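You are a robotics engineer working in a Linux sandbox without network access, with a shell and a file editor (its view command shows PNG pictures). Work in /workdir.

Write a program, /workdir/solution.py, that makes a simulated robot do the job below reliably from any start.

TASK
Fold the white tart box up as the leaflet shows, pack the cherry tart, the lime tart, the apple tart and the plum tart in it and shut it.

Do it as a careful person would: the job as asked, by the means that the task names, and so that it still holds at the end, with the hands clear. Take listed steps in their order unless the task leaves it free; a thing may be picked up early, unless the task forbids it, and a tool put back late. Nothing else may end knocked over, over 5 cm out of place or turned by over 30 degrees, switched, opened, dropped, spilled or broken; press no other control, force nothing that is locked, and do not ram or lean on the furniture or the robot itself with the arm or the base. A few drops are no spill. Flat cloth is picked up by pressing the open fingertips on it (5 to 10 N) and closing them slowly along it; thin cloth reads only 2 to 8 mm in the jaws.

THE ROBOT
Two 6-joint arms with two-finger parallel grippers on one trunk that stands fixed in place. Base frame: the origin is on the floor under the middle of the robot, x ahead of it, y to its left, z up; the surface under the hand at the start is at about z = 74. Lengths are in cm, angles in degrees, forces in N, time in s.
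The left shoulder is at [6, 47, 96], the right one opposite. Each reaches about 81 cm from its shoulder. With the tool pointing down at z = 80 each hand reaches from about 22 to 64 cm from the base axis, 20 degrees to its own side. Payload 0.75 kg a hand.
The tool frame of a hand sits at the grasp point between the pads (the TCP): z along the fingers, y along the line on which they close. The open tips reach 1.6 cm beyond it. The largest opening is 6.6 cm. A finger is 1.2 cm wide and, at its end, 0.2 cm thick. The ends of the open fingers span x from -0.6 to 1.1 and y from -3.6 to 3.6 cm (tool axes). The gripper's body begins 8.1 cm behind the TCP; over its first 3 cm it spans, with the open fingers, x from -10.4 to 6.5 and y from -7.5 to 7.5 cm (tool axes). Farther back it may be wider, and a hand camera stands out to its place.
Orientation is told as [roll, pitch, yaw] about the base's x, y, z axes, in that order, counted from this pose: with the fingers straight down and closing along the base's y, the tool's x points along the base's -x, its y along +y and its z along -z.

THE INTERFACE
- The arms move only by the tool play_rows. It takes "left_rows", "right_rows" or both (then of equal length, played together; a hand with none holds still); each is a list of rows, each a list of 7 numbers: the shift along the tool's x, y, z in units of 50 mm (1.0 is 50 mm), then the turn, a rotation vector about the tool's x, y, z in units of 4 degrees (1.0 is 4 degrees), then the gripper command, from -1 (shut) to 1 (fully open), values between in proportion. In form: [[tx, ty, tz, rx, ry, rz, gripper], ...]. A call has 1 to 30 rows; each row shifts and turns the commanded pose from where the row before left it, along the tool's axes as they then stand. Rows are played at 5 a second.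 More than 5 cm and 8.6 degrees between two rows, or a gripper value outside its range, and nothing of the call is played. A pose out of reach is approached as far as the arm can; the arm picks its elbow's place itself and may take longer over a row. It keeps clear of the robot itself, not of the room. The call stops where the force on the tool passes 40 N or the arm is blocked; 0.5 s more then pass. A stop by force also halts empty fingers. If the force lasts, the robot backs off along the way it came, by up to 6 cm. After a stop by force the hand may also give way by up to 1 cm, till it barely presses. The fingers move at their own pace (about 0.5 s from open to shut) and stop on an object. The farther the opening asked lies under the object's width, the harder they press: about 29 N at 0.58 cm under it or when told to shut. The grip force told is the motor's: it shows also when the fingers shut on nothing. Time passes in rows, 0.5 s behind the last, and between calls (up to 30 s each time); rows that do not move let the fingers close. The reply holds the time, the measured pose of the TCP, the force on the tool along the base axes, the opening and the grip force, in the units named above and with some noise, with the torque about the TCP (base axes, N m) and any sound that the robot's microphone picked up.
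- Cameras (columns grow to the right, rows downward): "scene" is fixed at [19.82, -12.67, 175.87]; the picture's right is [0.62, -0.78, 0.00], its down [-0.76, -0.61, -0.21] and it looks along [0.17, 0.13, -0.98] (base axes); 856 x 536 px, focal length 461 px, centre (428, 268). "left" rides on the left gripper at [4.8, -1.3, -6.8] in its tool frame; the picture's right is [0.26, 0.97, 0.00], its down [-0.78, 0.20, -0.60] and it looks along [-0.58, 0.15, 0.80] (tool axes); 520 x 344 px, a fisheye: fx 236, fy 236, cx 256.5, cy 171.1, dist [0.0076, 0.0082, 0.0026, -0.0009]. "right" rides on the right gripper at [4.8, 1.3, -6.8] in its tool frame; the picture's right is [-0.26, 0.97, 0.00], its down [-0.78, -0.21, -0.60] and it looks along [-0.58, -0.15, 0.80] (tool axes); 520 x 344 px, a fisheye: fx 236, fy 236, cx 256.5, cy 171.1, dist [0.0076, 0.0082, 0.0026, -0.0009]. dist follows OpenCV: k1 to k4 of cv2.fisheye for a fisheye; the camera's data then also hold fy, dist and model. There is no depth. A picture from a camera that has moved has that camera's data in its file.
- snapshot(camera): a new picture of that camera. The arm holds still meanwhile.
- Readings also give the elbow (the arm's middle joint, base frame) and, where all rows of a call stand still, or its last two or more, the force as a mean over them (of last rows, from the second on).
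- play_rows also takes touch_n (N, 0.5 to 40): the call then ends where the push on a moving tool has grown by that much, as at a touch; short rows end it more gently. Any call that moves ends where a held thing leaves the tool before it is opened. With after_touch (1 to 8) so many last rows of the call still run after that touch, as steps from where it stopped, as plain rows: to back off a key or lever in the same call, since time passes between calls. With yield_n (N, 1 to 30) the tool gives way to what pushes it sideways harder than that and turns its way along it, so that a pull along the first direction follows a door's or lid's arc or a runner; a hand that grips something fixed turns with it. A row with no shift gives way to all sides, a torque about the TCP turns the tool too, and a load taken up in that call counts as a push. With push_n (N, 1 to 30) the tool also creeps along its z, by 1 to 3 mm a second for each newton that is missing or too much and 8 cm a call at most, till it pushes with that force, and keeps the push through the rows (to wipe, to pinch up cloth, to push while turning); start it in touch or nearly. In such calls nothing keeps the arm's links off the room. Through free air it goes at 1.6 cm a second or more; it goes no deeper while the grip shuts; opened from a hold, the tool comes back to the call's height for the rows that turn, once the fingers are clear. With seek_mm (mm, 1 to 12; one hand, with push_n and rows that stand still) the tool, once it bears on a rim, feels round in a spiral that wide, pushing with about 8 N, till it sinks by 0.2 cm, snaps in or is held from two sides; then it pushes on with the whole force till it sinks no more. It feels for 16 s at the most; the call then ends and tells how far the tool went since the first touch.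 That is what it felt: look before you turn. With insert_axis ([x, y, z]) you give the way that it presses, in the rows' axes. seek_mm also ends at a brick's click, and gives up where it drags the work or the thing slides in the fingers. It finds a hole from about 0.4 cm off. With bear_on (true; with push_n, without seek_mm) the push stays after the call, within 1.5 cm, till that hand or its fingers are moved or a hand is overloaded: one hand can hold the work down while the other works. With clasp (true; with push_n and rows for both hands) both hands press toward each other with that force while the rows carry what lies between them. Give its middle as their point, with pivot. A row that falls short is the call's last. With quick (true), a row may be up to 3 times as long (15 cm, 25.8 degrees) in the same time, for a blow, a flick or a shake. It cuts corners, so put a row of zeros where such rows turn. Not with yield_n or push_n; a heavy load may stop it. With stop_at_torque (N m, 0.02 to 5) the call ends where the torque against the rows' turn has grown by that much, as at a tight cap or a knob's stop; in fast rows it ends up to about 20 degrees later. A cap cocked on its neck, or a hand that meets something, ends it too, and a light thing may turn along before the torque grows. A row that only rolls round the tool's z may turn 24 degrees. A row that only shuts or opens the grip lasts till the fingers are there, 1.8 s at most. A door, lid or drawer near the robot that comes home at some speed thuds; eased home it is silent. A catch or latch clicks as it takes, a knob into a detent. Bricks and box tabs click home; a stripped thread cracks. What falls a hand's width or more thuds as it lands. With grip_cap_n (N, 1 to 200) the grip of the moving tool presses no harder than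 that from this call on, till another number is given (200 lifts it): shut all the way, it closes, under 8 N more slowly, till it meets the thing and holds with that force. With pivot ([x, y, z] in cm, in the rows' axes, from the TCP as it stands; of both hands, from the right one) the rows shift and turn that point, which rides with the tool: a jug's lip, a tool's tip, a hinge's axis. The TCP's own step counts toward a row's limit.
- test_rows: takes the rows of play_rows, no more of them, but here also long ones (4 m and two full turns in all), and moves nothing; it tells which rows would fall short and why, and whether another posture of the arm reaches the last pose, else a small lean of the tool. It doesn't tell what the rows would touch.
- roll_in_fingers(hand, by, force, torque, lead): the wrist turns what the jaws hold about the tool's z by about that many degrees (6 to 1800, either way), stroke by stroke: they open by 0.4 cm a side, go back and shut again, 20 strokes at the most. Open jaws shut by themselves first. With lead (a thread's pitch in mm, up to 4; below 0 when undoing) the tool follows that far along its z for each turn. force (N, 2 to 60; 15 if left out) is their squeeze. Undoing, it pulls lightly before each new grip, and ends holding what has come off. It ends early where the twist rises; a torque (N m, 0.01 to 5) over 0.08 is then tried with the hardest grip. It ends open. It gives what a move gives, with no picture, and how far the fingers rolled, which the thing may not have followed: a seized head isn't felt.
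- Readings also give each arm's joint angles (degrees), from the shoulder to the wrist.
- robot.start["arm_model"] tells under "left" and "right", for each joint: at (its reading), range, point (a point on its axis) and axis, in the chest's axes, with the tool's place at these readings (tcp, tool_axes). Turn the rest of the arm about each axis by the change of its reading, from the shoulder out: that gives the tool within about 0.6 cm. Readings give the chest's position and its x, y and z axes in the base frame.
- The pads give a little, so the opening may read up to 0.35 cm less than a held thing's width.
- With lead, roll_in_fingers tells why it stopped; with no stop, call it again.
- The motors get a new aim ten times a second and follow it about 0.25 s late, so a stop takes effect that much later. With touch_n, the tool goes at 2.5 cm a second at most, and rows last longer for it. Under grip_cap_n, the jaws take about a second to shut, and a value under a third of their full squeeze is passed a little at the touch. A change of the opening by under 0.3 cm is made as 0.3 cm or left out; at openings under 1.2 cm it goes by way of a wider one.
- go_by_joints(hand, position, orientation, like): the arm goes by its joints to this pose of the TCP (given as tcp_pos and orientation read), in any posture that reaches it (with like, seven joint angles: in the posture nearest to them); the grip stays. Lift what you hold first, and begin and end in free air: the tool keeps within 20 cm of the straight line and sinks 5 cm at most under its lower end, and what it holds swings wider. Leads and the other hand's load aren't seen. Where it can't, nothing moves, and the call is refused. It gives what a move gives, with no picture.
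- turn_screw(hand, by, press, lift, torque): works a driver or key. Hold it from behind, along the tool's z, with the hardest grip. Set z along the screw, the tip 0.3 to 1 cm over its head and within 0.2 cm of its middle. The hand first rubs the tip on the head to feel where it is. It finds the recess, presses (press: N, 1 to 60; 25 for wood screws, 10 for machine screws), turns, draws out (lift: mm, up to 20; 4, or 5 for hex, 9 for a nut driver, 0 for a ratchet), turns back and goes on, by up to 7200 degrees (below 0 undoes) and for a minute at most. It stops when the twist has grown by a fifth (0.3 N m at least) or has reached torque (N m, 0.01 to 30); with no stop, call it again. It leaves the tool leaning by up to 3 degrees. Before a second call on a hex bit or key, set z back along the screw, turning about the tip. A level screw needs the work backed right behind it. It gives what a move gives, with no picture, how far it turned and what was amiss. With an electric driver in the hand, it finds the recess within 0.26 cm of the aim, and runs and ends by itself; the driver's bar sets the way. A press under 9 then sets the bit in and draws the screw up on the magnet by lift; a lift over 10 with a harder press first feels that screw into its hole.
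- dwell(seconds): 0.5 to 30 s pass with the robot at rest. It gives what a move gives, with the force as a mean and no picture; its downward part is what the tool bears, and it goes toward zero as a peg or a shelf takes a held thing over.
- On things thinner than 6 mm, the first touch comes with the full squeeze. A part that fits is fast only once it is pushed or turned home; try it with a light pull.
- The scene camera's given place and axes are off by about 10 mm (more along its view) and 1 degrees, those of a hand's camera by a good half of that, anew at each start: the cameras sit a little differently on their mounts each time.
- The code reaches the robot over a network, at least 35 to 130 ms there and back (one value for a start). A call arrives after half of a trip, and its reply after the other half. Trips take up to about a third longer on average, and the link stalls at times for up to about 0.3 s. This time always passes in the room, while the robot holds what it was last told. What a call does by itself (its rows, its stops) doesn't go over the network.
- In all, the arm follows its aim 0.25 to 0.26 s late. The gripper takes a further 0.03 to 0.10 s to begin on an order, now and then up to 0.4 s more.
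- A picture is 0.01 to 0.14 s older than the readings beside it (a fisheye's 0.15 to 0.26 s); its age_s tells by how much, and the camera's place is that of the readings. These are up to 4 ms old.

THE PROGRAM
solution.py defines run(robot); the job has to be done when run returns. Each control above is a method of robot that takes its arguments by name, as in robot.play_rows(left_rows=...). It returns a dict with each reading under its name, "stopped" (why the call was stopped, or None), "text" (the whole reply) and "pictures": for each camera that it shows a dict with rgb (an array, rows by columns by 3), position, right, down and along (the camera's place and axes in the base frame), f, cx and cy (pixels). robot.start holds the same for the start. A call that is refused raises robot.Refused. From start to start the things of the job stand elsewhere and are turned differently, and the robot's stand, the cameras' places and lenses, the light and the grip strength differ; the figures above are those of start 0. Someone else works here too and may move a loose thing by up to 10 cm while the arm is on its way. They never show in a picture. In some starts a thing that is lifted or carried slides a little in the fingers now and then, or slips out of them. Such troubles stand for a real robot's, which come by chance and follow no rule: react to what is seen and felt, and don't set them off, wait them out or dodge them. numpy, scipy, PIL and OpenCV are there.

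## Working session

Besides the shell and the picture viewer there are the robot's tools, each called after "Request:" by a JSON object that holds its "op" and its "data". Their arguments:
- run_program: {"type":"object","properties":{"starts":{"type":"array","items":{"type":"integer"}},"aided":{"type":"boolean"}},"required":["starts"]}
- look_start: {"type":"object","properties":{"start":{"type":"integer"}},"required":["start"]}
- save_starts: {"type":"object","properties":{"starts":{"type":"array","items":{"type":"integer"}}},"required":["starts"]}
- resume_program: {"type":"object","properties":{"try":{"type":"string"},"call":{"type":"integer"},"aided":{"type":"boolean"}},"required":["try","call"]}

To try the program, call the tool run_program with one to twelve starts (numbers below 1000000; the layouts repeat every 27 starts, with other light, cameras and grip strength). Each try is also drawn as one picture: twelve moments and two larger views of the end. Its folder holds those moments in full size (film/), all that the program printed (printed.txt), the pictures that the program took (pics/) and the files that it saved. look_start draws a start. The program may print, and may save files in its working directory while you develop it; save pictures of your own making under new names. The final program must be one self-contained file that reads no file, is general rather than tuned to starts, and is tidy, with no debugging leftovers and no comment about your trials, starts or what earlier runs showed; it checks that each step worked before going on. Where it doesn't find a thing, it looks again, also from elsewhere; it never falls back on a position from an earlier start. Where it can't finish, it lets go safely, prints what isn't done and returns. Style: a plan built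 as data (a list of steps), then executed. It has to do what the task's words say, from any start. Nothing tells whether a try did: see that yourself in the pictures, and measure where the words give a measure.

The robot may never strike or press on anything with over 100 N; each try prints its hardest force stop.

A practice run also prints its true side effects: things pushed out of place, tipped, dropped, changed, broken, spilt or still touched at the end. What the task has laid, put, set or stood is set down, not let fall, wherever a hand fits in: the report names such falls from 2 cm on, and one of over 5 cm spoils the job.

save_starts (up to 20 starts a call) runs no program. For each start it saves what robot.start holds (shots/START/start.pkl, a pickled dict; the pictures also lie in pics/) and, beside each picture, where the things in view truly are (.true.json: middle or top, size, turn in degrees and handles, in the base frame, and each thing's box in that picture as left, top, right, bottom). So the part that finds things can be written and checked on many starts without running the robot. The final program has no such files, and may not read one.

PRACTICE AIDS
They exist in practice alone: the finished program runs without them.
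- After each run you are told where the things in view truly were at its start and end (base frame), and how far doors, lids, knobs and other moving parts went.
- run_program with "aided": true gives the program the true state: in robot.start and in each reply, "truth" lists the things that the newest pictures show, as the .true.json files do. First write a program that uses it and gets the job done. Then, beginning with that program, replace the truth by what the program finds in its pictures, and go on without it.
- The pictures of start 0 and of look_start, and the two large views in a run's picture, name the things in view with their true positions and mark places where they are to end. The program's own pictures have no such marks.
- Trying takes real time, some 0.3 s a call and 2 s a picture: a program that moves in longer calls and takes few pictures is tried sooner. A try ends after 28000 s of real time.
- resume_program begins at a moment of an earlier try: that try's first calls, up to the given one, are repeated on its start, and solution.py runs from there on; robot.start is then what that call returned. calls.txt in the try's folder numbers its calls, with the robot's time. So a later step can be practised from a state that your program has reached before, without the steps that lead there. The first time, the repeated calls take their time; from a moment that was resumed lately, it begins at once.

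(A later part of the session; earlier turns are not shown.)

```bash
cd /workdir/src; ls -la; wc -l *.py; cat a_geo.py b_arm.py
```

```text
total 292
drwxr-xr-x 3 agent agent  4096 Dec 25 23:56 .
drwxr-xr-x 8 agent agent  4096 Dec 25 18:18 ..
-rw-r--r-- 1 agent agent  9457 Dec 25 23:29 a_geo.py
-rw-r--r-- 1 agent agent 11387 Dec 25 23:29 b_arm.py
-rw-r--r-- 1 agent agent 10784 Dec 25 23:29 c_see.py
-rw-r--r-- 1 agent agent  4427 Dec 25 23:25 c_tart.py
-rw-r--r-- 1 agent agent  2545 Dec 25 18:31 cal.pkl
-rw-r--r-- 1 agent agent  9314 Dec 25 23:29 d_job.py
-rw-r--r-- 1 agent agent 10893 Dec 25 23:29 e_ops.py
-rw-r--r-- 1 agent agent  7433 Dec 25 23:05 f_roll.py
-rw-r--r-- 1 agent agent  2719 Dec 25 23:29 fake.py
-rw-r--r-- 1 agent agent 10041 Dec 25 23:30 g_pack.py
-rw-r--r-- 1 agent agent  1017 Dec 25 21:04 lg.py
-rwxr-xr-x 1 agent agent   239 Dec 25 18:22 mk.sh
drwxr-xr-x 2 agent agent  4096 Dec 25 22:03 old
-rw-r--r-- 1 agent agent 20737 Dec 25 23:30 room9.png
-rw-r--r-- 1 agent agent   409 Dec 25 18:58 sn.py
-rw-r--r-- 1 agent agent  1359 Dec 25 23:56 st.py
-rw-r--r-- 1 agent agent   529 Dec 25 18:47 t10.py
-rw-r--r-- 1 agent agent   830 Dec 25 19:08 t11.py
-rw-r--r-- 1 agent agent  1593 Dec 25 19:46 t12.py
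-rw-r--r-- 1 agent agent  1165 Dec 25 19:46 t13.py
-rw-r--r-- 1 agent agent  1322 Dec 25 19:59 t14.py
-rw-r--r-- 1 agent agent   747 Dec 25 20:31 t15.py
-rw-r--r-- 1 agent agent   853 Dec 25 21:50 t16.py
-rw-r--r-- 1 agent agent   803 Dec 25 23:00 t17.py
-rw-r--r-- 1 agent agent   573 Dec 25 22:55 t18.py
-rw-r--r-- 1 agent agent  1527 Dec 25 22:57 t19.py
-rw-r--r-- 1 agent agent   727 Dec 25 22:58 t20.py
-rw-r--r-- 1 agent agent   434 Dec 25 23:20 t21.py
-rw-r--r-- 1 agent agent   861 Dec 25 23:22 t22.py
-rw-r--r-- 1 agent agent  1353 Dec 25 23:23 t23.py
-rw-r--r-- 1 agent agent  1507 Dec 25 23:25 t24.py
-rw-r--r-- 1 agent agent  1937 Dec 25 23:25 t25.py
-rw-r--r-- 1 agent agent   701 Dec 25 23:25 t26.py
-rw-r--r-- 1 agent agent  1107 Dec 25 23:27 t27.py
-rw-r--r-- 1 agent agent  1645 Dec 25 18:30 t5.py
-rw-r--r-- 1 agent agent  1151 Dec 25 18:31 t6.py
-rw-r--r-- 1 agent agent  1053 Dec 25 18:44 t7.py
-rw-r--r-- 1 agent agent  1264 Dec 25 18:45 t8.py
-rw-r--r-- 1 agent agent  1100 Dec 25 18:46 t9.py
-rw-r--r-- 1 agent agent  3389 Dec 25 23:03 util.py
-rw-r--r-- 1 agent agent  1158 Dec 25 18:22 x1.py
-rw-r--r-- 1 agent agent   469 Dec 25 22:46 x10.py
-rw-r--r-- 1 agent agent   162 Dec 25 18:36 x2.py
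-rw-r--r-- 1 agent agent   713 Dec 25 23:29 x3.py
-rw-r--r-- 1 agent agent  1341 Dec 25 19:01 x4.py
-rw-r--r-- 1 agent agent  1863 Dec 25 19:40 x5.py
-rw-r--r-- 1 agent agent   403 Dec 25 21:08 x6.py
-rw-r--r-- 1 agent agent   141 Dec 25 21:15 x7.py
-rw-r--r-- 1 agent agent  1175 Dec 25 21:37 x8.py
-rw-r--r-- 1 agent agent  3051 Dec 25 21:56 x9.py
-rw-r--r-- 1 agent agent  5503 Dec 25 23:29 z_dev.py
   235 a_geo.py
   229 b_arm.py
   194 c_see.py
    89 c_tart.py
   196 d_job.py
   206 e_ops.py
   138 f_roll.py
    43 fake.py
   191 g_pack.py
    16 lg.py
     9 sn.py
    21 st.py
    10 t10.py
    13 t11.py
    22 t12.py
    15 t13.py
    27 t14.py
    10 t15.py
    24 t16.py
    14 t17.py
    12 t18.py
    29 t19.py
    15 t20.py
    11 t21.py
    16 t22.py
    23 t23.py
    25 t24.py
    29 t25.py
    13 t26.py
    20 t27.py
    28 t5.py
    19 t6.py
    18 t7.py
    24 t8.py
    20 t9.py
    61 util.py
    16 x1.py
     6 x10.py
     2 x2.py
     7 x3.py
    16 x4.py
    28 x5.py
     6 x6.py
     3 x7.py
    15 x8.py
    51 x9.py
    93 z_dev.py
  2308 total
import re
from contextlib import suppress
from functools import cached_property

import cv2
import numpy as np
from scipy.linalg import block_diag
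from scipy.spatial.transform import Rotation

TABLE = 74.0
CARD, WALL = 0.3, 5.35
X, Y, Z = np.eye(3)
TOOL_DOWN = np.diag([-1.0, 1.0, -1.0])


# ---------------------------------------------------------------- geometry

def unit(v):
    return np.asarray(v, float) / np.linalg.norm(v)


def sin(deg):
    return np.sin(np.radians(deg))


def cos(deg):
    return np.cos(np.radians(deg))


def expm(v):
    return Rotation.from_rotvec(v).as_matrix()


def logm(R):
    return Rotation.from_matrix(R).as_rotvec()


def rot(axis, deg):
    x, y, z = unit(axis)
    K = np.array([[0, -z, y], [z, 0, -x], [-y, x, 0]])
    return np.eye(3) + sin(deg) * K + (1 - cos(deg)) * K @ K


def heading(deg):
    return np.array([cos(deg), sin(deg), 0.0])


def tool(along, closing):
    """Axes of a tool whose fingers point `along` and close as nearly as can be along `closing`."""
    z = unit(along)
    y = unit(closing - z * np.dot(closing, z))
    return np.c_[np.cross(y, z), y, z]


class Camera:
    """A picture with the place and the lens it was taken with."""

    def __init__(self, picture):
        self.rgb = picture['rgb']
        self.at = np.array(picture['position'], float)
        axes = np.c_[picture['right'], picture['down'], picture['along']]
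        self.R = Rotation.from_matrix(axes).as_matrix()
        self.f = np.array([picture['f'], picture.get('fy') or picture['f']], float)
        self.centre = np.array([picture['cx'], picture['cy']], float)
        self.fisheye = picture.get('model') == 'fisheye'
        self.dist = picture.get('dist')

    def stretch(self, angle):
        return 1 + sum(k * angle ** (2 * i + 2) for i, k in enumerate(self.dist))

    def project(self, points):
        q = (np.asarray(points, float) - self.at) @ self.R
        if not self.fisheye:
            return self.centre + self.f * q[..., :2] / np.maximum(q[..., 2:], 1e-3)
        r = np.linalg.norm(q[..., :2], axis=-1, keepdims=True) + 1e-9
        angle = np.arctan2(r, q[..., 2:])
        return self.centre + self.f * q[..., :2] / r * angle * self.stretch(angle)

    def rays(self, pixels):
        q = (np.asarray(pixels, float) - self.centre) / self.f
        r = np.linalg.norm(q, axis=-1, keepdims=True) + 1e-9
        angle = r if self.fisheye else np.arctan(r)
        for _ in range(4 if self.fisheye else 0):
            angle = r / self.stretch(angle)
        return np.concatenate([q / r * np.sin(angle), np.cos(angle)], -1) @ self.R.T

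    def on_level(self, pixels, z):
        d = self.rays(pixels)
        return self.at + d * (z - self.at[2]) / np.minimum(d[..., 2:], -1e-3)


def sample(image, pixels):
    """The image at these (rows, columns, 2) pixel places; zero outside it."""
    pixels = np.asarray(pixels, np.float32)
    return cv2.remap(image, pixels[..., 0], pixels[..., 1], cv2.INTER_LINEAR)


# ---------------------------------------------------------------- the box

def both_sides(half):
    return half + [(-u, v) for u, v in half[::-1]]


def blank_panels():
    """name: (parent, point on the crease, way from the crease to the free edge, convex outline).

    Places are (u, v) on the flat blank, from the middle of the floor; v runs toward the front wall.
    """
    panels = {
        'floor': (None, None, None, both_sides([(8.15, -8.15), (8.15, 8.15)])),
        'front': ('floor', (0, 8.15), (0, 1), both_sides([(8.15, 8.15), (8.15, 13.3)])),
        'rim': ('front', (0, 13.3), (0, 1), both_sides([(7.9, 13.3), (7.9, 13.9)])),
        'inner': ('rim', (0, 13.9), (0, 1), both_sides([(7.9, 13.9), (7.6, 18.88)])),
        'back': ('floor', (0, -8.15), (0, -1), both_sides([(8.15, -13.25), (8.15, -8.15)])),
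        'lid': ('back', (0, -13.25), (0, -1), both_sides([(7.65, -28.5), (7.65, -13.25)])),
        'flap': ('lid', (0, -28.5), (0, -1), both_sides([(6.05, -32.7), (7.3, -28.5)])),
    }
    side = [(8.15, -7.8), (13.3, -7.8), (13.3, 7.8), (8.15, 7.8)]
    ear = [(8.45, 7.8), (13.13, 7.8), (13.13, 11.7), (12.15, 13.72), (8.45, 13.72)]
    wing = [(7.65, -13.6), (9.3, -14.6), (10.75, -16.2), (12.08, -18.7), (12.08, -26.1), (7.65, -27.9)]
    tab = [(2.86, 18.8), (6.1, 18.8), (6.1, 19.2), (2.86, 19.2)]
    for s, sign in (('+', 1), ('-', -1)):
        panels['side' + s] = ('floor', (8.15 * sign, 0), (sign, 0), [(u * sign, v) for u, v in side])
        panels['wing' + s] = ('lid', (7.65 * sign, -21), (sign, 0), [(u * sign, v) for u, v in wing])
        panels['tab' + s] = ('inner', (4.5 * sign, 18.8), (0, 1), [(u * sign, v) for u, v in tab])
        for end, way in (('front', 1), ('back', -1)):
            outline = [(u * sign, v * way) for u, v in ear]
            panels[f'{end} ear{s}'] = ('side' + s, (10.8 * sign, 7.8 * way), (0, way), outline)
    return panels


PANELS = blank_panels()
CREASES = list(PANELS)[1:]


def carried_by(name):
    """The creases between the floor and this panel."""
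    return [] if name == 'floor' else carried_by(PANELS[name][0]) + [name]


class Slab:
    """A panel of the flat blank: the planes that bound it, and points round its outline."""

    def __init__(self, name):
        outline = np.c_[PANELS[name][3], np.zeros(len(PANELS[name][3]))]
        creases = [PANELS[other][1:3] for other in CREASES if name in (other, PANELS[other][0])]
        normals, limits, white, points, outward = [Z, -Z], [CARD, 0.0], [True, True], [], []
        for a, b in zip(outline, np.roll(outline, -1, axis=0)):
            normal = unit(np.cross(b - a, Z))
            normal *= np.sign(normal @ (a - outline.mean(axis=0)))
            normals.append(normal)
            limits.append(normal @ a)
            white.append(any(abs(((a + b)[:2] / 2 - at) @ way) < 0.01 for at, way in creases))
            count = max(int(np.linalg.norm(b - a) / 0.5), 1)
            points += [a + (b - a) * (i + 0.5) / count for i in range(count)]
            outward += [normal] * count
        self.normals, self.limits, self.white = np.array(normals), np.array(limits), np.array(white)
        self.points, self.outward = np.array(points), np.array(outward)


SLABS = {name: Slab(name) for name in PANELS}


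class Box:
    """Where the box lies, and how far each crease is folded (degrees).

    The blank is the same on both sides, so u is always counted away from the robot.
    """

    def __init__(self, x, y, yaw, fold=None):
        self.x, self.y, self.yaw = x, y, yaw
        self.fold = {name: 0.0 for name in CREASES} | (fold or {})

    def but(self, fold):
        return Box(self.x, self.y, self.yaw, self.fold | fold)

    def toward(self, goal, share):
        """The box on its way to where another lies."""
        return Box(self.x + share * (goal.x - self.x), self.y + share * (goal.y - self.y),
                   self.yaw + share * (goal.yaw - self.yaw), self.fold)

    def near(self, goal, slack):
        return np.hypot(self.x - goal.x, self.y - goal.y) < slack and abs(self.yaw - goal.yaw) < 3 * slack

    @property
    def flip(self):
        """1 where the front wall is toward the robot's left, -1 where it is toward its right."""
        return 1 if cos(self.yaw) > 0 else -1

    @property
    def R(self):
        return rot(Z, self.yaw) * [self.flip, 1, 1]

    def bearing(self, angle):
        """The heading in the room of a way that is turned by this angle from u toward v."""
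        return self.yaw + (angle if self.flip > 0 else 180 - angle)

    def point(self, u, v, z=0.0):
        return np.array([self.x, self.y, TABLE]) + self.R @ [u, v, z]

    @cached_property
    def frames(self):
        """For each panel, the turn and the shift that take it from the flat blank into the room."""
        frames = {'floor': (self.R, self.point(0, 0))}
        for name in CREASES:
            parent, crease, way, _ = PANELS[name]
            R, t = frames[parent]
            pivot = np.array([*crease, CARD / 2])
            turn = rot(np.cross([*way, 0], Z), self.fold[name])
            frames[name] = (R @ turn, t + R @ (pivot - turn @ pivot))
        return frames

    def trace(self, origin, rays, names=PANELS):
        """How far each ray runs before it meets a panel, and whether it meets white there or a cut edge."""
        frames = self.frames
        depth, white = np.full(len(rays), np.inf), np.zeros(len(rays), bool)
        for name in names:
            (R, t), slab = frames[name], SLABS[name]
            closing = (slab.normals @ R.T) @ rays.T + 1e-12
            reach = (slab.limits - slab.normals @ R.T @ (origin - t))[:, None] / closing
            entries = np.where(closing < 0, reach, 0)
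            enter = entries.max(axis=0)
            hit = (enter < np.where(closing > 0, reach, np.inf).min(axis=0)) & (enter < depth)
            depth[hit], white[hit] = enter[hit], slab.white[entries[:, hit].argmax(axis=0)]
        return depth, white

    def distance(self, points, names=PANELS):
        """How far each point is from these panels, or a little less."""
        return np.min([((points - t) @ R @ SLABS[name].normals.T - SLABS[name].limits).max(axis=1)
                       for name, (R, t) in self.frames.items() if name in names] + [np.full(len(points), 99.0)], axis=0)


def standing(box):
    """The panels that stand up from the table."""
    return [name for name in CREASES if sum(box.fold[crease] for crease in carried_by(name)) > 20]
from a_geo import *  # dev


# ---------------------------------------------------------------- the arms

UPPER_ARM, FOREARM, HAND, CRANK = 30.59, 30.0, 19.97, 11.3
WIDE = 6.6
GIVE = 0.01 / np.array([1.2, 4.3, 3.2, 0.45, 1.2, 0.3])    # degrees per N cm
STICTION = np.array([0.22, 0.58, 0.46, 0.11, 0.1, 0.32])    # degrees
SAG = np.array([0, 0.0233, 0.022, 0.16, 0.13, 0])    # degrees per cm that the hand's weight hangs out
SHOULDER = {'left': np.array([6.0, 47.0, 96.0]), 'right': np.array([6.0, -47.0, 96.0])}
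OTHER = {'left': 'right', 'right': 'left'}


def joints_for(side, p, R):
    """Waist, upper arm and forearm (both from upright), forearm roll, wrist pitch and wrist roll, in degrees."""
    wrist = p - HAND * R[:, 2] - SHOULDER[side]
    d = min(np.linalg.norm(wrist), UPPER_ARM + FOREARM - 0.01)
    waist = np.degrees(np.arctan2(wrist[1], wrist[0]))
    upper = np.degrees(np.arctan2(np.hypot(*wrist[:2]), wrist[2])
                       - np.arccos((UPPER_ARM ** 2 + d * d - FOREARM ** 2) / (2 * UPPER_ARM * d)))
    elbow = 180 - np.degrees(np.arccos((UPPER_ARM ** 2 + FOREARM ** 2 - d * d) / (2 * UPPER_ARM * FOREARM)))
    M = (rot(Z, waist) @ rot(Y, upper + elbow)).T @ R
    hand = np.degrees([np.arctan2(M[1, 2], M[0, 2]), np.arccos(np.clip(M[2, 2], -1, 1)), np.arctan2(M[2, 1], -M[2, 0])])
    return np.r_[waist, upper, elbow, hand]


def chain(side, q):
    """The tool's place and axes at these joint angles, and how it moves with each joint (cm, radians)."""
    p, R, axes = SHOULDER[side], np.eye(3), []
    for angle, axis, length in zip(q, (Z, Y, Y, Z, Y, Z), (0, UPPER_ARM, FOREARM, 0, 0, HAND)):
        axes.append((R @ axis, p))
        R = R @ rot(axis, angle)
        p = p + length * R[:, 2]
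    return p, R, np.array([np.r_[np.cross(axis, p - at), axis] for axis, at in axes]).T


def sag(side, q):
    """How far the hand's weight turns each joint from what it is told."""
    _, R, levers = chain(side, q)
    return SAG * (np.r_[-Z, np.cross(17 * R[:, 2], Z)] @ levers)


def hand_spheres(p, R, width):
    """Balls that hold the hand: middles and radii. The first six are the ends of the fingers."""
    finger = ((1.2, 0.2, 0.5), (0, 0.4, 0.7), (-1.5, 0.7, 0.9), (-3, 1.0, 1.2), (-5, 1.4, 1.6), (-7, 1.7, 1.9))
    balls = [[0.35, s * (width / 2 + out), z, r] for z, out, r in finger for s in (-1, 1)]
    balls += [[0, y, -9.5, 1.9] for y in range(-6, 7, 2)]
    balls += [[0, 0, z, 3.6] for z in (-12, -15, -18, -21)]
    balls += [[-8, 0, -9.8, 2.8], [-5, 0, -11.5, 2.0], [4.8, 0, -8, 2.2], [4.5, 0, -10, 2.2]]
    balls = np.array(balls)
    return p + balls[:, :3] @ R.T, balls[:, 3]


def hand_gap(one, two):
    (P, r), (Q, s) = hand_spheres(*one), hand_spheres(*two)
    return (np.linalg.norm(P[:, None] - Q, axis=2) - r[:, None] - s).min()


def ease(side, p, R):
    """How far this pose lies inside the arm's limits, in about centimetres; below zero it is not to be used."""
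    q = joints_for(side, p, R)
    reach = np.linalg.norm(p - HAND * R[:, 2] - SHOULDER[side])
    middles, radii = hand_spheres(p, R, WIDE)
    off_body = (np.maximum(middles[:, 0] - 17.5, middles[:, 2] - 84) - radii).min()
    return min(59.6 - reach, (80 - q[1]) / 3, (123 - q[4]) / 3, (q[4] - 12) / 3, (170 - abs(q[5])) / 3,
               (168 - abs(q[3])) / 3, off_body)


class Failed(Exception):
    """A step did not do what it should."""


class Stopped(Failed):
    """A move was stopped before its end."""


class Pose:
    """A point `tip` of the tool (tool axes) is to be at `point`, pushing on the room with `push` (N)."""

    def __init__(self, point, R, tip=(0, 0, 1.6), width=None, push=(0, 0, 0), rows=1, swing=False):
        self.R, self.tip, self.push = R, np.array(tip, float), np.array(push, float)
        self.p = np.array(point, float) - R @ self.tip
        self.width, self.rows, self.swing = width, rows, swing


class Arm:
    """One arm: turns poses in the room into rows, allowing for its soft joints and for what its readings miss."""

    def __init__(self, side, reply):
        self.side = side
        self.width = WIDE
        self.slack = np.zeros(6)
        self.errors = np.zeros(15)    # joint zeros, shoulder's shift, camera's shift and turn on its mount
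        self.spread = np.diag(np.r_[1.0, 0.6, 0.6, 3.5, 1.5, 0.6, [0.45] * 3, [0.6] * 3, [0.6] * 3] ** 2)
        self.read(reply)
        self.restart()

    def read(self, reply):
        self.p = np.array(reply[self.side + '_tcp_pos'], float)
        self.R = Rotation.from_euler('xyz', reply[self.side + '_orientation'], degrees=True).as_matrix() @ TOOL_DOWN
        self.opening = reply[self.side + '_width']
        self.force = np.array(reply[self.side + '_wrist_force'], float)
        self.torque = np.array(reply[self.side + '_torque'], float)
        self.joints = reply[self.side + '_joint angles']

    def true_pose(self, p=None, R=None, errors=None):
        """Where the tool really is when it is read to be at this pose (the present one if none is given)."""
        errors = self.errors if errors is None else errors
        q = joints_for(self.side, *((self.p, self.R) if p is None else (p, R)))
        p, R, _ = chain(self.side, q + errors[:6])
        return p + errors[6:9], R

    def camera_pose(self, camera, p, R, errors):
        """Where a camera that was read at `camera`, with the tool at (p, R), really was."""
        at, axes = self.true_pose(p, R, errors)
        return (at + axes @ (R.T @ (camera[0] - p) + errors[9:12]),
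                axes @ expm(np.radians(errors[12:])) @ R.T @ camera[1])

    def halt(self):
        """After a stop the robot holds the arm where it is, by a command that can only be guessed."""
        q = joints_for(self.side, self.p, self.R)
        self.aim, self.adrift = chain(self.side, q - sag(self.side, q))[:2], True

    def restart(self):
        """Go on from where the arm is read to be."""
        self.halt()
        self.want = self.told = self.true_pose()
        self.push, self.trim = np.zeros(3), np.zeros(3)

    def route(self, poses, step, turn):
        """One (place, axes, opening, tip, push) for each row on the way through these poses."""
        (p0, R0), push0, width, way = self.want, self.push, self.width, []
        for pose in poses:
            width = width if pose.width is None else pose.width
            a, b = p0 + R0 @ pose.tip, pose.p + pose.R @ pose.tip
            if pose.swing:
                q0, q1 = joints_for(self.side, p0, R0), joints_for(self.side, pose.p, pose.R)
                marks = [chain(self.side, q0 + (q1 - q0) * t)[:2] for t in np.linspace(0, 1, 7)]
                marks = [(p + R @ pose.tip, R) for p, R in marks]
                for (point, _), z in zip(marks, np.linspace(a[2], b[2], 7)):
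                    point[2] = max(point[2], z)
                marks[0], marks[-1] = (a, R0), (b, pose.R)
            else:
                marks = [(a, R0), (b, pose.R)]
            legs = [(a, b - a, Ra, logm(Ra.T @ Rb)) for (a, Ra), (b, Rb) in zip(marks, marks[1:])]
            needs = np.cumsum([0] + [max(np.linalg.norm(d) / step, np.degrees(np.linalg.norm(r)) / turn, 1e-6)
                                     for _, d, _, r in legs])
            count = max(pose.rows, int(np.ceil(needs[-1])))
            for share in np.arange(1, count + 1) / count:
                at = np.interp(share * needs[-1], needs, np.arange(len(needs)))
                k = min(int(at), len(legs) - 1)
                start, shift, R, turned = legs[k]
                R = R @ expm(turned * (at - k))
                way.append((start + shift * (at - k) - R @ pose.tip, R, width, pose.tip,
                            push0 + (pose.push - push0) * share))
            p0, R0, push0 = pose.p, pose.R, pose.push
        return way

    def row(self, p, R, width, tip, push):
        """The row that takes the tool to this pose."""
        q, before = (joints_for(self.side, at - self.errors[6:9], axes) for at, axes in ((p + self.trim, R), self.told))
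        self.slack = np.clip(self.slack + (q - before) / 0.12, -1, 1)
        self.want, self.told, self.push, self.width = (p, R), (p + self.trim, R), push, width
        give = GIVE * (np.r_[push, np.cross(R @ tip, push)] @ chain(self.side, q)[2])
        p, R, _ = chain(self.side, q - self.errors[:6] + give - sag(self.side, q) + STICTION * self.slack)
        at, axes = self.aim
        shift, turn = axes.T @ (p - at), np.degrees(logm(axes.T @ R))
        over = max(1, np.linalg.norm(shift) / 4.95, np.linalg.norm(turn) / 8.5)
        shift, turn = shift / over, turn / over
        self.aim = at + axes @ shift, axes @ expm(np.radians(turn))
        return [float(v) for v in (*shift / 5, *turn / 4, np.clip(2 * width / WIDE - 1, -1, 1))]


class Arms:
    """Both arms of the robot."""

    def __init__(self, robot):
        self.robot = robot
        self.arm = {side: Arm(side, robot.start) for side in SHOULDER}
        self.clicks = 0

    def __getitem__(self, side):
        return self.arm[side]

    def go(self, poses, step=3.5, turn=7.0, rest=0, folding=True, **options):
        """Move the hands named in `poses` through their poses together."""
        ways = {side: self[side].route(way, step, turn) for side, way in poses.items()}
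        first, count = 0, max(len(way) for way in ways.values()) + rest
        while first < count:
            span = range(first, min(first + 30, count))
            rows = {side + '_rows': [self[side].row(*way[min(i, len(way) - 1)]) for i in span]
                    for side, way in ways.items()}
            reply = self.robot.play_rows(**rows, **options)
            for arm in self.arm.values():
                arm.read(reply)
            self.clicks += sum(line.count('click') for line in reply['text'].splitlines() if line.startswith('heard'))
            stopped = reply['stopped'] or ('a pose is out of reach' if 'out of reach' in reply['text'] else '')
            if folding and 'left the tool' in stopped:    # card that gives way in the jaws feels like a lost load
                first += int(re.search(r'row (\d+)', stopped)[1])
                for side in ways:
                    self[side].halt()
            elif stopped:
                for arm in self.arm.values():
                    arm.restart()
                raise Stopped(stopped)
            else:
                first = span.stop

    def settle(self, side, pose, within=0.15, **options):
        """Go to a pose, and trim the hand's commands from here on by what the readings show it to miss."""
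        arm = self[side]
        for _ in range(3):
            self.go({side: [pose]}, rest=1, **options)
            p, R = arm.true_pose()
            miss = pose.p - p + (pose.R - R) @ pose.tip
            if np.linalg.norm(miss) < within:
                return
            arm.trim = np.clip(arm.trim + 0.7 * miss, -1, 1)

    def anchor(self, side):
        """Tell an arm in free air its pose outright, so that the rows after it start from a known command."""
        arm = self[side]
        p, R = arm.aim
        orientation = Rotation.from_matrix(R @ TOOL_DOWN).as_euler('xyz', degrees=True)
        with suppress(self.robot.Refused):
            arm.read(self.robot.go_by_joints(hand=side, position=p.tolist(), orientation=orientation.tolist(),
                                             like=arm.joints))
            arm.adrift = False
```

```bash
cd /workdir/src; cat c_see.py c_tart.py
```

```text
from b_arm import *  # dev


# ---------------------------------------------------------------- seeing the box

class Stand:
    """The stand of the scene camera, which sits a little off its given place."""

    def __init__(self):
        self.errors = np.zeros(6)
        self.spread = np.diag(np.r_[[1.3] * 3, [1.2] * 3] ** 2)

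    @staticmethod
    def camera_pose(camera, p, R, errors):
        return camera[0] + errors[:3], expm(np.radians(errors[3:])) @ camera[1]


class View(Camera):
    """A picture sorted into white card and brown wood, seen from where its carrier really holds the camera.

    `own` is what is left for this picture alone: a shift, a turn and the pixels by which white spills over.
    """

    OWN_DOUBT = np.r_[[0.06] * 3, [0.002] * 3, 0.5]

    def __init__(self, picture, carrier):
        super().__init__(picture)
        self.smooth = rgb = cv2.GaussianBlur(self.rgb.astype(np.float32), (0, 0), 0.7)
        red, self.blue = rgb[..., 0], np.ascontiguousarray(rgb[..., 2])
        ratio = (self.blue + 2) / (red + 2)
        plain = np.abs(rgb[..., 1] - (red + self.blue) / 2) < 0.12 * red + 6
        self.card = np.clip((ratio - 0.55) / 0.15, 0, 1) * np.clip((self.blue - 45) / 25, 0, 1) * plain
        self.wood = np.clip((0.6 - ratio) / 0.12, 0, 1) * np.clip((red - 35) / 25, 0, 1)
        self.carrier = carrier
        self.read = (self.at, self.R), getattr(carrier, 'p', None), getattr(carrier, 'R', None)
        self.place(carrier.errors, np.zeros(7))
        nudged = [carrier.camera_pose(*self.read, carrier.errors + 0.01 * e) for e in np.eye(len(carrier.errors))]
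        self.by_errors = np.array([np.r_[at - self.at, logm(R @ self.R.T)] for at, R in nudged]).T / 0.01

    def place(self, errors, own):
        at, R = self.carrier.camera_pose(*self.read, errors)
        self.own, self.at, self.R = own, at + own[:3], expm(own[3:6]) @ R

    def outline(self, box):
        """Points of the box at which white should end in this picture, their pixels, normals and panels."""
        frames = box.frames
        points, outward, owner = [], [], []
        for index, (name, slab) in enumerate(SLABS.items()):
            R, t = frames[name]
            face = CARD if (self.at - t) @ R[:, 2] > CARD / 2 else 0.0
            points.append((slab.points + face * Z) @ R.T + t)
            outward.append(np.c_[slab.outward @ R.T, np.cross(slab.outward, Z) @ R.T])
            owner += [index] * len(slab.points)
        points, outward, owner = np.vstack(points), np.vstack(outward), np.array(owner)
        pixels = self.project(points)
        tangent = self.project(points + 0.05 * outward[:, 3:]) - pixels
        normals = tangent[:, ::-1] * [1, -1] / (np.linalg.norm(tangent, axis=1, keepdims=True) + 1e-9)
        away = self.project(points + 0.05 * outward[:, :3]) - pixels
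        normals *= np.sign((normals * away).sum(axis=1, keepdims=True))
        keep = ((pixels > 4) & (pixels < np.array(self.blue.shape[::-1]) - 5)).all(axis=1)
        points, pixels, normals, owner = points[keep], pixels[keep], normals[keep], owner[keep]
        probes = self.rays(np.vstack([pixels + k * normals for k in (-0.05, -2, 0.5, 2)]))
        depth, white = (a.reshape(4, -1) for a in box.trace(self.at, probes))
        seen = np.abs(depth[0] - np.linalg.norm(points - self.at, axis=1)) < 0.5
        keep = seen & white[1] & ~white[2] & ~white[3]
        return points[keep], pixels[keep], normals[keep], owner[keep]

    def find_edges(self, pixels, normals, reach):
        """How many pixels out along each normal white gives way to brown, and how clearly."""
        steps = np.arange(-reach - 3, reach + 8)
        lines = pixels[:, None] + steps[:, None] * normals[:, None]
        blue, card, wood = (sample(image, lines) for image in (self.blue, self.card, self.wood))
        n = 2 * reach + 1
        drop = blue[:, :-2] - blue[:, 2:]
        brown = np.max([wood[:, k:k + n] for k in range(4, 10)], axis=0)
        clear = np.clip(drop[:, 2:2 + n] / (blue[:, 1:1 + n] + 20), 0, 1) * card[:, 1:1 + n] * brown
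        peak = (drop[:, 2:2 + n] >= drop[:, 1:1 + n]) & (drop[:, 2:2 + n] >= drop[:, 3:3 + n])
        best = (clear * peak * np.exp(-(steps[3:3 + n] / reach) ** 2)).argmax(axis=1)
        rows = np.arange(len(best))
        a, b, c = (drop[rows, best + k] for k in (1, 2, 3))
        offset = best - reach + np.clip((a - c) / (2 * (a - 2 * b + c) - 1e-6), -0.5, 0.5)
        return offset, (clear * peak)[rows, best] > 0.15


def fit(box, views, doubt, reaches=(30, 20, 14, 9, 6, 4, 3, 3), learn=False):
    """The box that lays its outline best on the pictures, and the share of that outline that was found.

    doubt: how far 'place' (cm), 'yaw' and each named crease (degrees) may be from what `box` says.
    With learn, a good fit also teaches the arms and the stand their errors.
    """
    names = [name for name in CREASES if doubt.get(name)]
    moved = np.array([[name in carried_by(panel) for name in names] for panel in PANELS], float)
    carriers = list(dict.fromkeys(view.carrier for view in views))
    means = ([np.r_[box.x, box.y, box.yaw, [box.fold[name] for name in names]]]
             + [carrier.errors for carrier in carriers] + [np.zeros(7) for _ in views])
    spreads = ([np.diag(np.r_[doubt['place'], doubt['place'], doubt['yaw'], [doubt[name] for name in names]] ** 2.0)]
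               + [carrier.spread for carrier in carriers] + [np.diag(View.OWN_DOUBT ** 2) for _ in views])
    ends = np.cumsum([len(mean) for mean in means])
    part = {key: slice(end - len(mean), end) for key, mean, end in zip(['box'] + carriers + views, means, ends)}
    start, firmness = np.concatenate(means), np.linalg.inv(block_diag(*spreads))
    state = start
    for reach in reaches:
        H, g = firmness.copy(), firmness @ (start - state)
        frames, found, expected = box.frames, 0, 0
        for view in views:
            view.place(state[part[view.carrier]], state[part[view]])
            points, pixels, normals, owner = view.outline(box)
            if len(points) < 5:
                continue
            offset, clear = view.find_edges(pixels, normals, reach if view.fisheye else max(reach // 2, 3))
            offset -= view.own[6]
            slope = np.stack([((view.project(points + 0.01 * e) - pixels) * normals).sum(axis=1) / 0.01
                              for e in (X, Y, Z)], axis=1)
            J = np.zeros((len(points), len(state)))
            J[:, :2] = slope[:, :2]
            J[:, 2] = np.radians(np.cross(points - box.point(0, 0), slope)[:, 2])
            for j, name in enumerate(names):
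                (R, t), (_, crease, way, _) = frames[name], PANELS[name]
                lever = points - (R @ [*crease, CARD / 2] + t)
                J[:, 3 + j] = np.radians(np.cross(lever @ R, slope @ R) @ np.cross([*way, 0], Z)) * moved[owner, j]
            by_camera = np.c_[-slope, -np.cross(points - view.at, slope)]
            J[:, part[view]] = np.c_[by_camera, np.ones(len(points))]
            J[:, part[view.carrier]] = by_camera @ view.by_errors
            scale = reach / 4 if view.fisheye else max(reach / 8, 0.6)
            weight = clear / (1 + (offset / scale) ** 2) / (2 * scale) ** 2
            H += J.T @ (J * weight[:, None])
            g += J.T @ (offset * weight)
            bare = (sample(view.card + view.wood, [pixels - 3 * normals, pixels + 3 * normals]) > 0.5).all(axis=0)
            found += (bare & clear & (np.abs(offset) < 2)).sum()
            expected += bare.sum()
        state = state + np.linalg.solve(H, g)
        box = Box(*state[:3], box.fold | dict(zip(names, state[3:])))
    share, spread = found / max(expected, 40), np.linalg.inv(H)
    for view in views:
        view.place(state[part[view.carrier]], state[part[view]])
    if learn and share > 0.6:
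        for carrier in carriers:
            carrier.errors, carrier.spread = state[part[carrier]], spread[part[carrier], part[carrier]]
    return box, share


def search(box, views, turns, within):
    """The place on the table, and the one of these yaws, at which the box's shape matches the pictures best."""
    cell, half = 0.5, 36
    ticks = np.arange(-half, half + cell, cell)
    wide = np.arange(-half - within, half + within + cell, cell)

    def ground(steps):
        x, y = np.meshgrid(box.x + steps, box.y + steps, indexing='ij')
        return np.stack([x, y, np.full_like(x, TABLE)], axis=-1)

    seen = {view: sample(view.card - view.wood, view.project(ground(wide))) for view in views}
    best = (-np.inf, box)
    for yaw in turns:
        turned, score = Box(box.x, box.y, yaw, box.fold), 0
        for view in views:
            white = turned.trace(view.at, (ground(ticks) - view.at).reshape(-1, 3))[1]
            shape = white.reshape(len(ticks), -1).astype(np.float32)
            ring = cv2.dilate(shape, np.ones((9, 9))) - shape
            score += cv2.matchTemplate(seen[view], shape - ring, cv2.TM_CCORR)
        i, j = np.unravel_index(score.argmax(), score.shape)
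        if score[i, j] > best[0]:
            best = score[i, j], Box(box.x - within + i * cell, box.y - within + j * cell, yaw, box.fold)
    return best[1]


def sweep(name, *span):
    """Folds of one crease to try."""
    return [{name: angle} for angle in range(*span)]


def scan(box, views, folds, edge):
    """The box with the one of these folds that matches the pictures best. edge: where the table begins."""
    moving = [panel for panel in PANELS if set(folds[0]) & set(carried_by(panel))]
    trials = [box.but(fold) for fold in folds]
    scores = np.zeros(len(trials))
    corners = np.vstack([SLABS[panel].points[::4] @ R.T + t for trial in trials[::3] + trials[-1:]
                         for panel, (R, t) in trial.frames.items() if panel in moving])
    for view in views:
        pixels = view.project(corners)
        low = np.maximum(pixels.min(axis=0) - 6, 0)
        high = np.minimum(pixels.max(axis=0) + 6, np.array(view.blue.shape[::-1]) - 1)
        if (high - low).min() < 4:
            continue
        pitch = max(np.sqrt(np.prod(high - low) / 5000), 1)
        pixels = np.stack(np.meshgrid(*(np.arange(a, b, pitch) for a, b in zip(low, high))), axis=-1)
        ahead = view.on_level(pixels, TABLE)[..., 0]
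        evidence = (sample(view.card, pixels) * ((ahead > edge) & (ahead < 62)) - sample(view.wood, pixels)).ravel()
        rays = view.rays(pixels).reshape(-1, 3)
        rest_depth, rest_white = box.trace(view.at, rays, [panel for panel in PANELS if panel not in moving])
        for k, trial in enumerate(trials):
            depth, white = trial.trace(view.at, rays, moving)
            scores[k] += evidence[np.where(depth < rest_depth, white, rest_white)].sum() * pitch ** 2
    return trials[scores.argmax()]
from c_see import *  # dev


# ---------------------------------------------------------------- seeing the tarts

TARTS = ('cherry', 'lime', 'apple', 'plum')
TART_RADIUS, TART_HEIGHT, FILLING = 2.65, 1.8, 1.6


def ramp(value, low, high):
    return np.clip((value - low) / (high - low), 0, 1)


class Ground:
    """A grid of places on the table, and maps over it."""

    def __init__(self, low, high, cell):
        self.low, self.cell = np.array(low), cell
        self.places = np.stack(np.meshgrid(*(np.arange(a, b, cell) for a, b in zip(low, high)), indexing='ij'), axis=-1)

    def at(self, image, points):
        """A map's values at these points."""
        return sample(image, ((np.atleast_2d(points)[None, :, :2] - self.low) / self.cell)[..., ::-1])[0]

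    def best(self, image):
        return self.places.reshape(-1, 2)[image.argmax()]

    def distance_to(self, mask):
        return self.cell * cv2.distanceTransform(np.uint8(~mask), cv2.DIST_L2, cv2.DIST_MASK_PRECISE)

    def off(self, point):
        return np.linalg.norm(self.places - point[:2], axis=-1)

    def under(self, boxes):
        """The places that any of these boxes covers."""
        mask = np.zeros(self.places.shape[:2], np.uint8)
        for box in boxes:
            for name, (R, t) in box.frames.items():
                corners = np.array(PANELS[name][3]) @ R[:2, :2].T + t[:2]
                cv2.fillConvexPoly(mask, np.int32(np.round((corners - self.low) / self.cell))[:, ::-1].copy(), 1)
        return mask > 0

    def mean(self, image, inner, outer):
        """The mean of a map over a ring about each place."""
        steps = np.arange(-int(outer / self.cell) - 1, int(outer / self.cell) + 2) * self.cell
        radius = np.hypot(*np.meshgrid(steps, steps))
        ring = ((radius >= inner) & (radius <= outer)).astype(np.float32)
        return cv2.filter2D(image.astype(np.float32), -1, ring / ring.sum(), borderType=cv2.BORDER_CONSTANT)

    def looks(self, view, z):
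        """How much each place at height z looks like each tart's filling, like bare 'table' and like 'card'."""
        pixels = view.project(np.dstack([self.places, np.full(self.places.shape[:2], TABLE + z)]))
        logs = sample(np.log(view.smooth + 12), pixels)
        usual = np.median(np.log(view.smooth[view.wood >= min(view.wood.max(), 0.9)] + 12), axis=0)
        wood = sample(view.wood, pixels) * ramp(np.abs((logs - usual) @ np.float32([-1, 1, 0])), 0.2, 0.1)
        around = cv2.GaussianBlur(np.dstack([logs * wood[..., None], wood]), (0, 0), 4 / self.cell)
        light, green, blue = (logs - (around[..., :3] + 0.03 * usual) / (around[..., 3:] + 0.03)).transpose(2, 0, 1)
        green, blue = green - light, blue - light
        looks = {'cherry': (ramp(-green, 0.05, 0.3) * ramp(blue + green / 2 - light / 3, 0.55, 0.35)
                            * ramp(light - green / 6, 0.3, 0.15)),
                 'plum': ramp(0.3 * blue - green, 0.2, 0.5) * ramp(blue + green / 2, 0.1, 0.3),
                 'lime': ramp(green - blue / 3, 0.12, 0.28) * ramp(light, -0.7, -0.5),
                 'apple': (ramp(light + green, 0.1, 0.26) * ramp(blue, 0.85, 0.65) * ramp(green, 0.33, 0.26)
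                           * ramp(green - blue / 5, -0.01, 0.04)),
                 'table': ramp(np.abs(green), 0.16, 0.08) * ramp(np.abs(blue), 0.35, 0.2) * ramp(np.abs(light), 0.5, 0.3),
                 'card': sample(view.card, pixels)}
        return {name: look * (logs.min(axis=-1) > 2) for name, look in looks.items()}

    def likeness(self, looks, name):
        """How well this tart would explain the picture at each place: 1 at best."""
        alone = ramp(self.mean(looks['table'] + looks['card'], 3.2, 4.4), 0.1, 0.5)
        return (self.mean(looks[name], 0, 2.0) - 2 * self.mean(looks[name], 3.2, 4.4)) * alone


TABLETOP = Ground((18, -52), (84, 52), 0.25)


def locate_tart(view, name, near):
    """The middle of a tart that a picture shows whole, not far from this place; None if it shows none."""
    ground = Ground(near[:2] - 16, near[:2] + 16, 0.125)
    looks = ground.looks(view, FILLING)
    likeness = ground.likeness(looks, name)
    if likeness.max() < 0.7:
        return None
    middle = ground.best(likeness)
    for _ in range(4):
        weight = looks[name] * (ground.off(middle) < TART_RADIUS + 0.2)
        middle = (ground.places * weight[..., None]).sum(axis=(0, 1)) / weight.sum()
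    return middle
```

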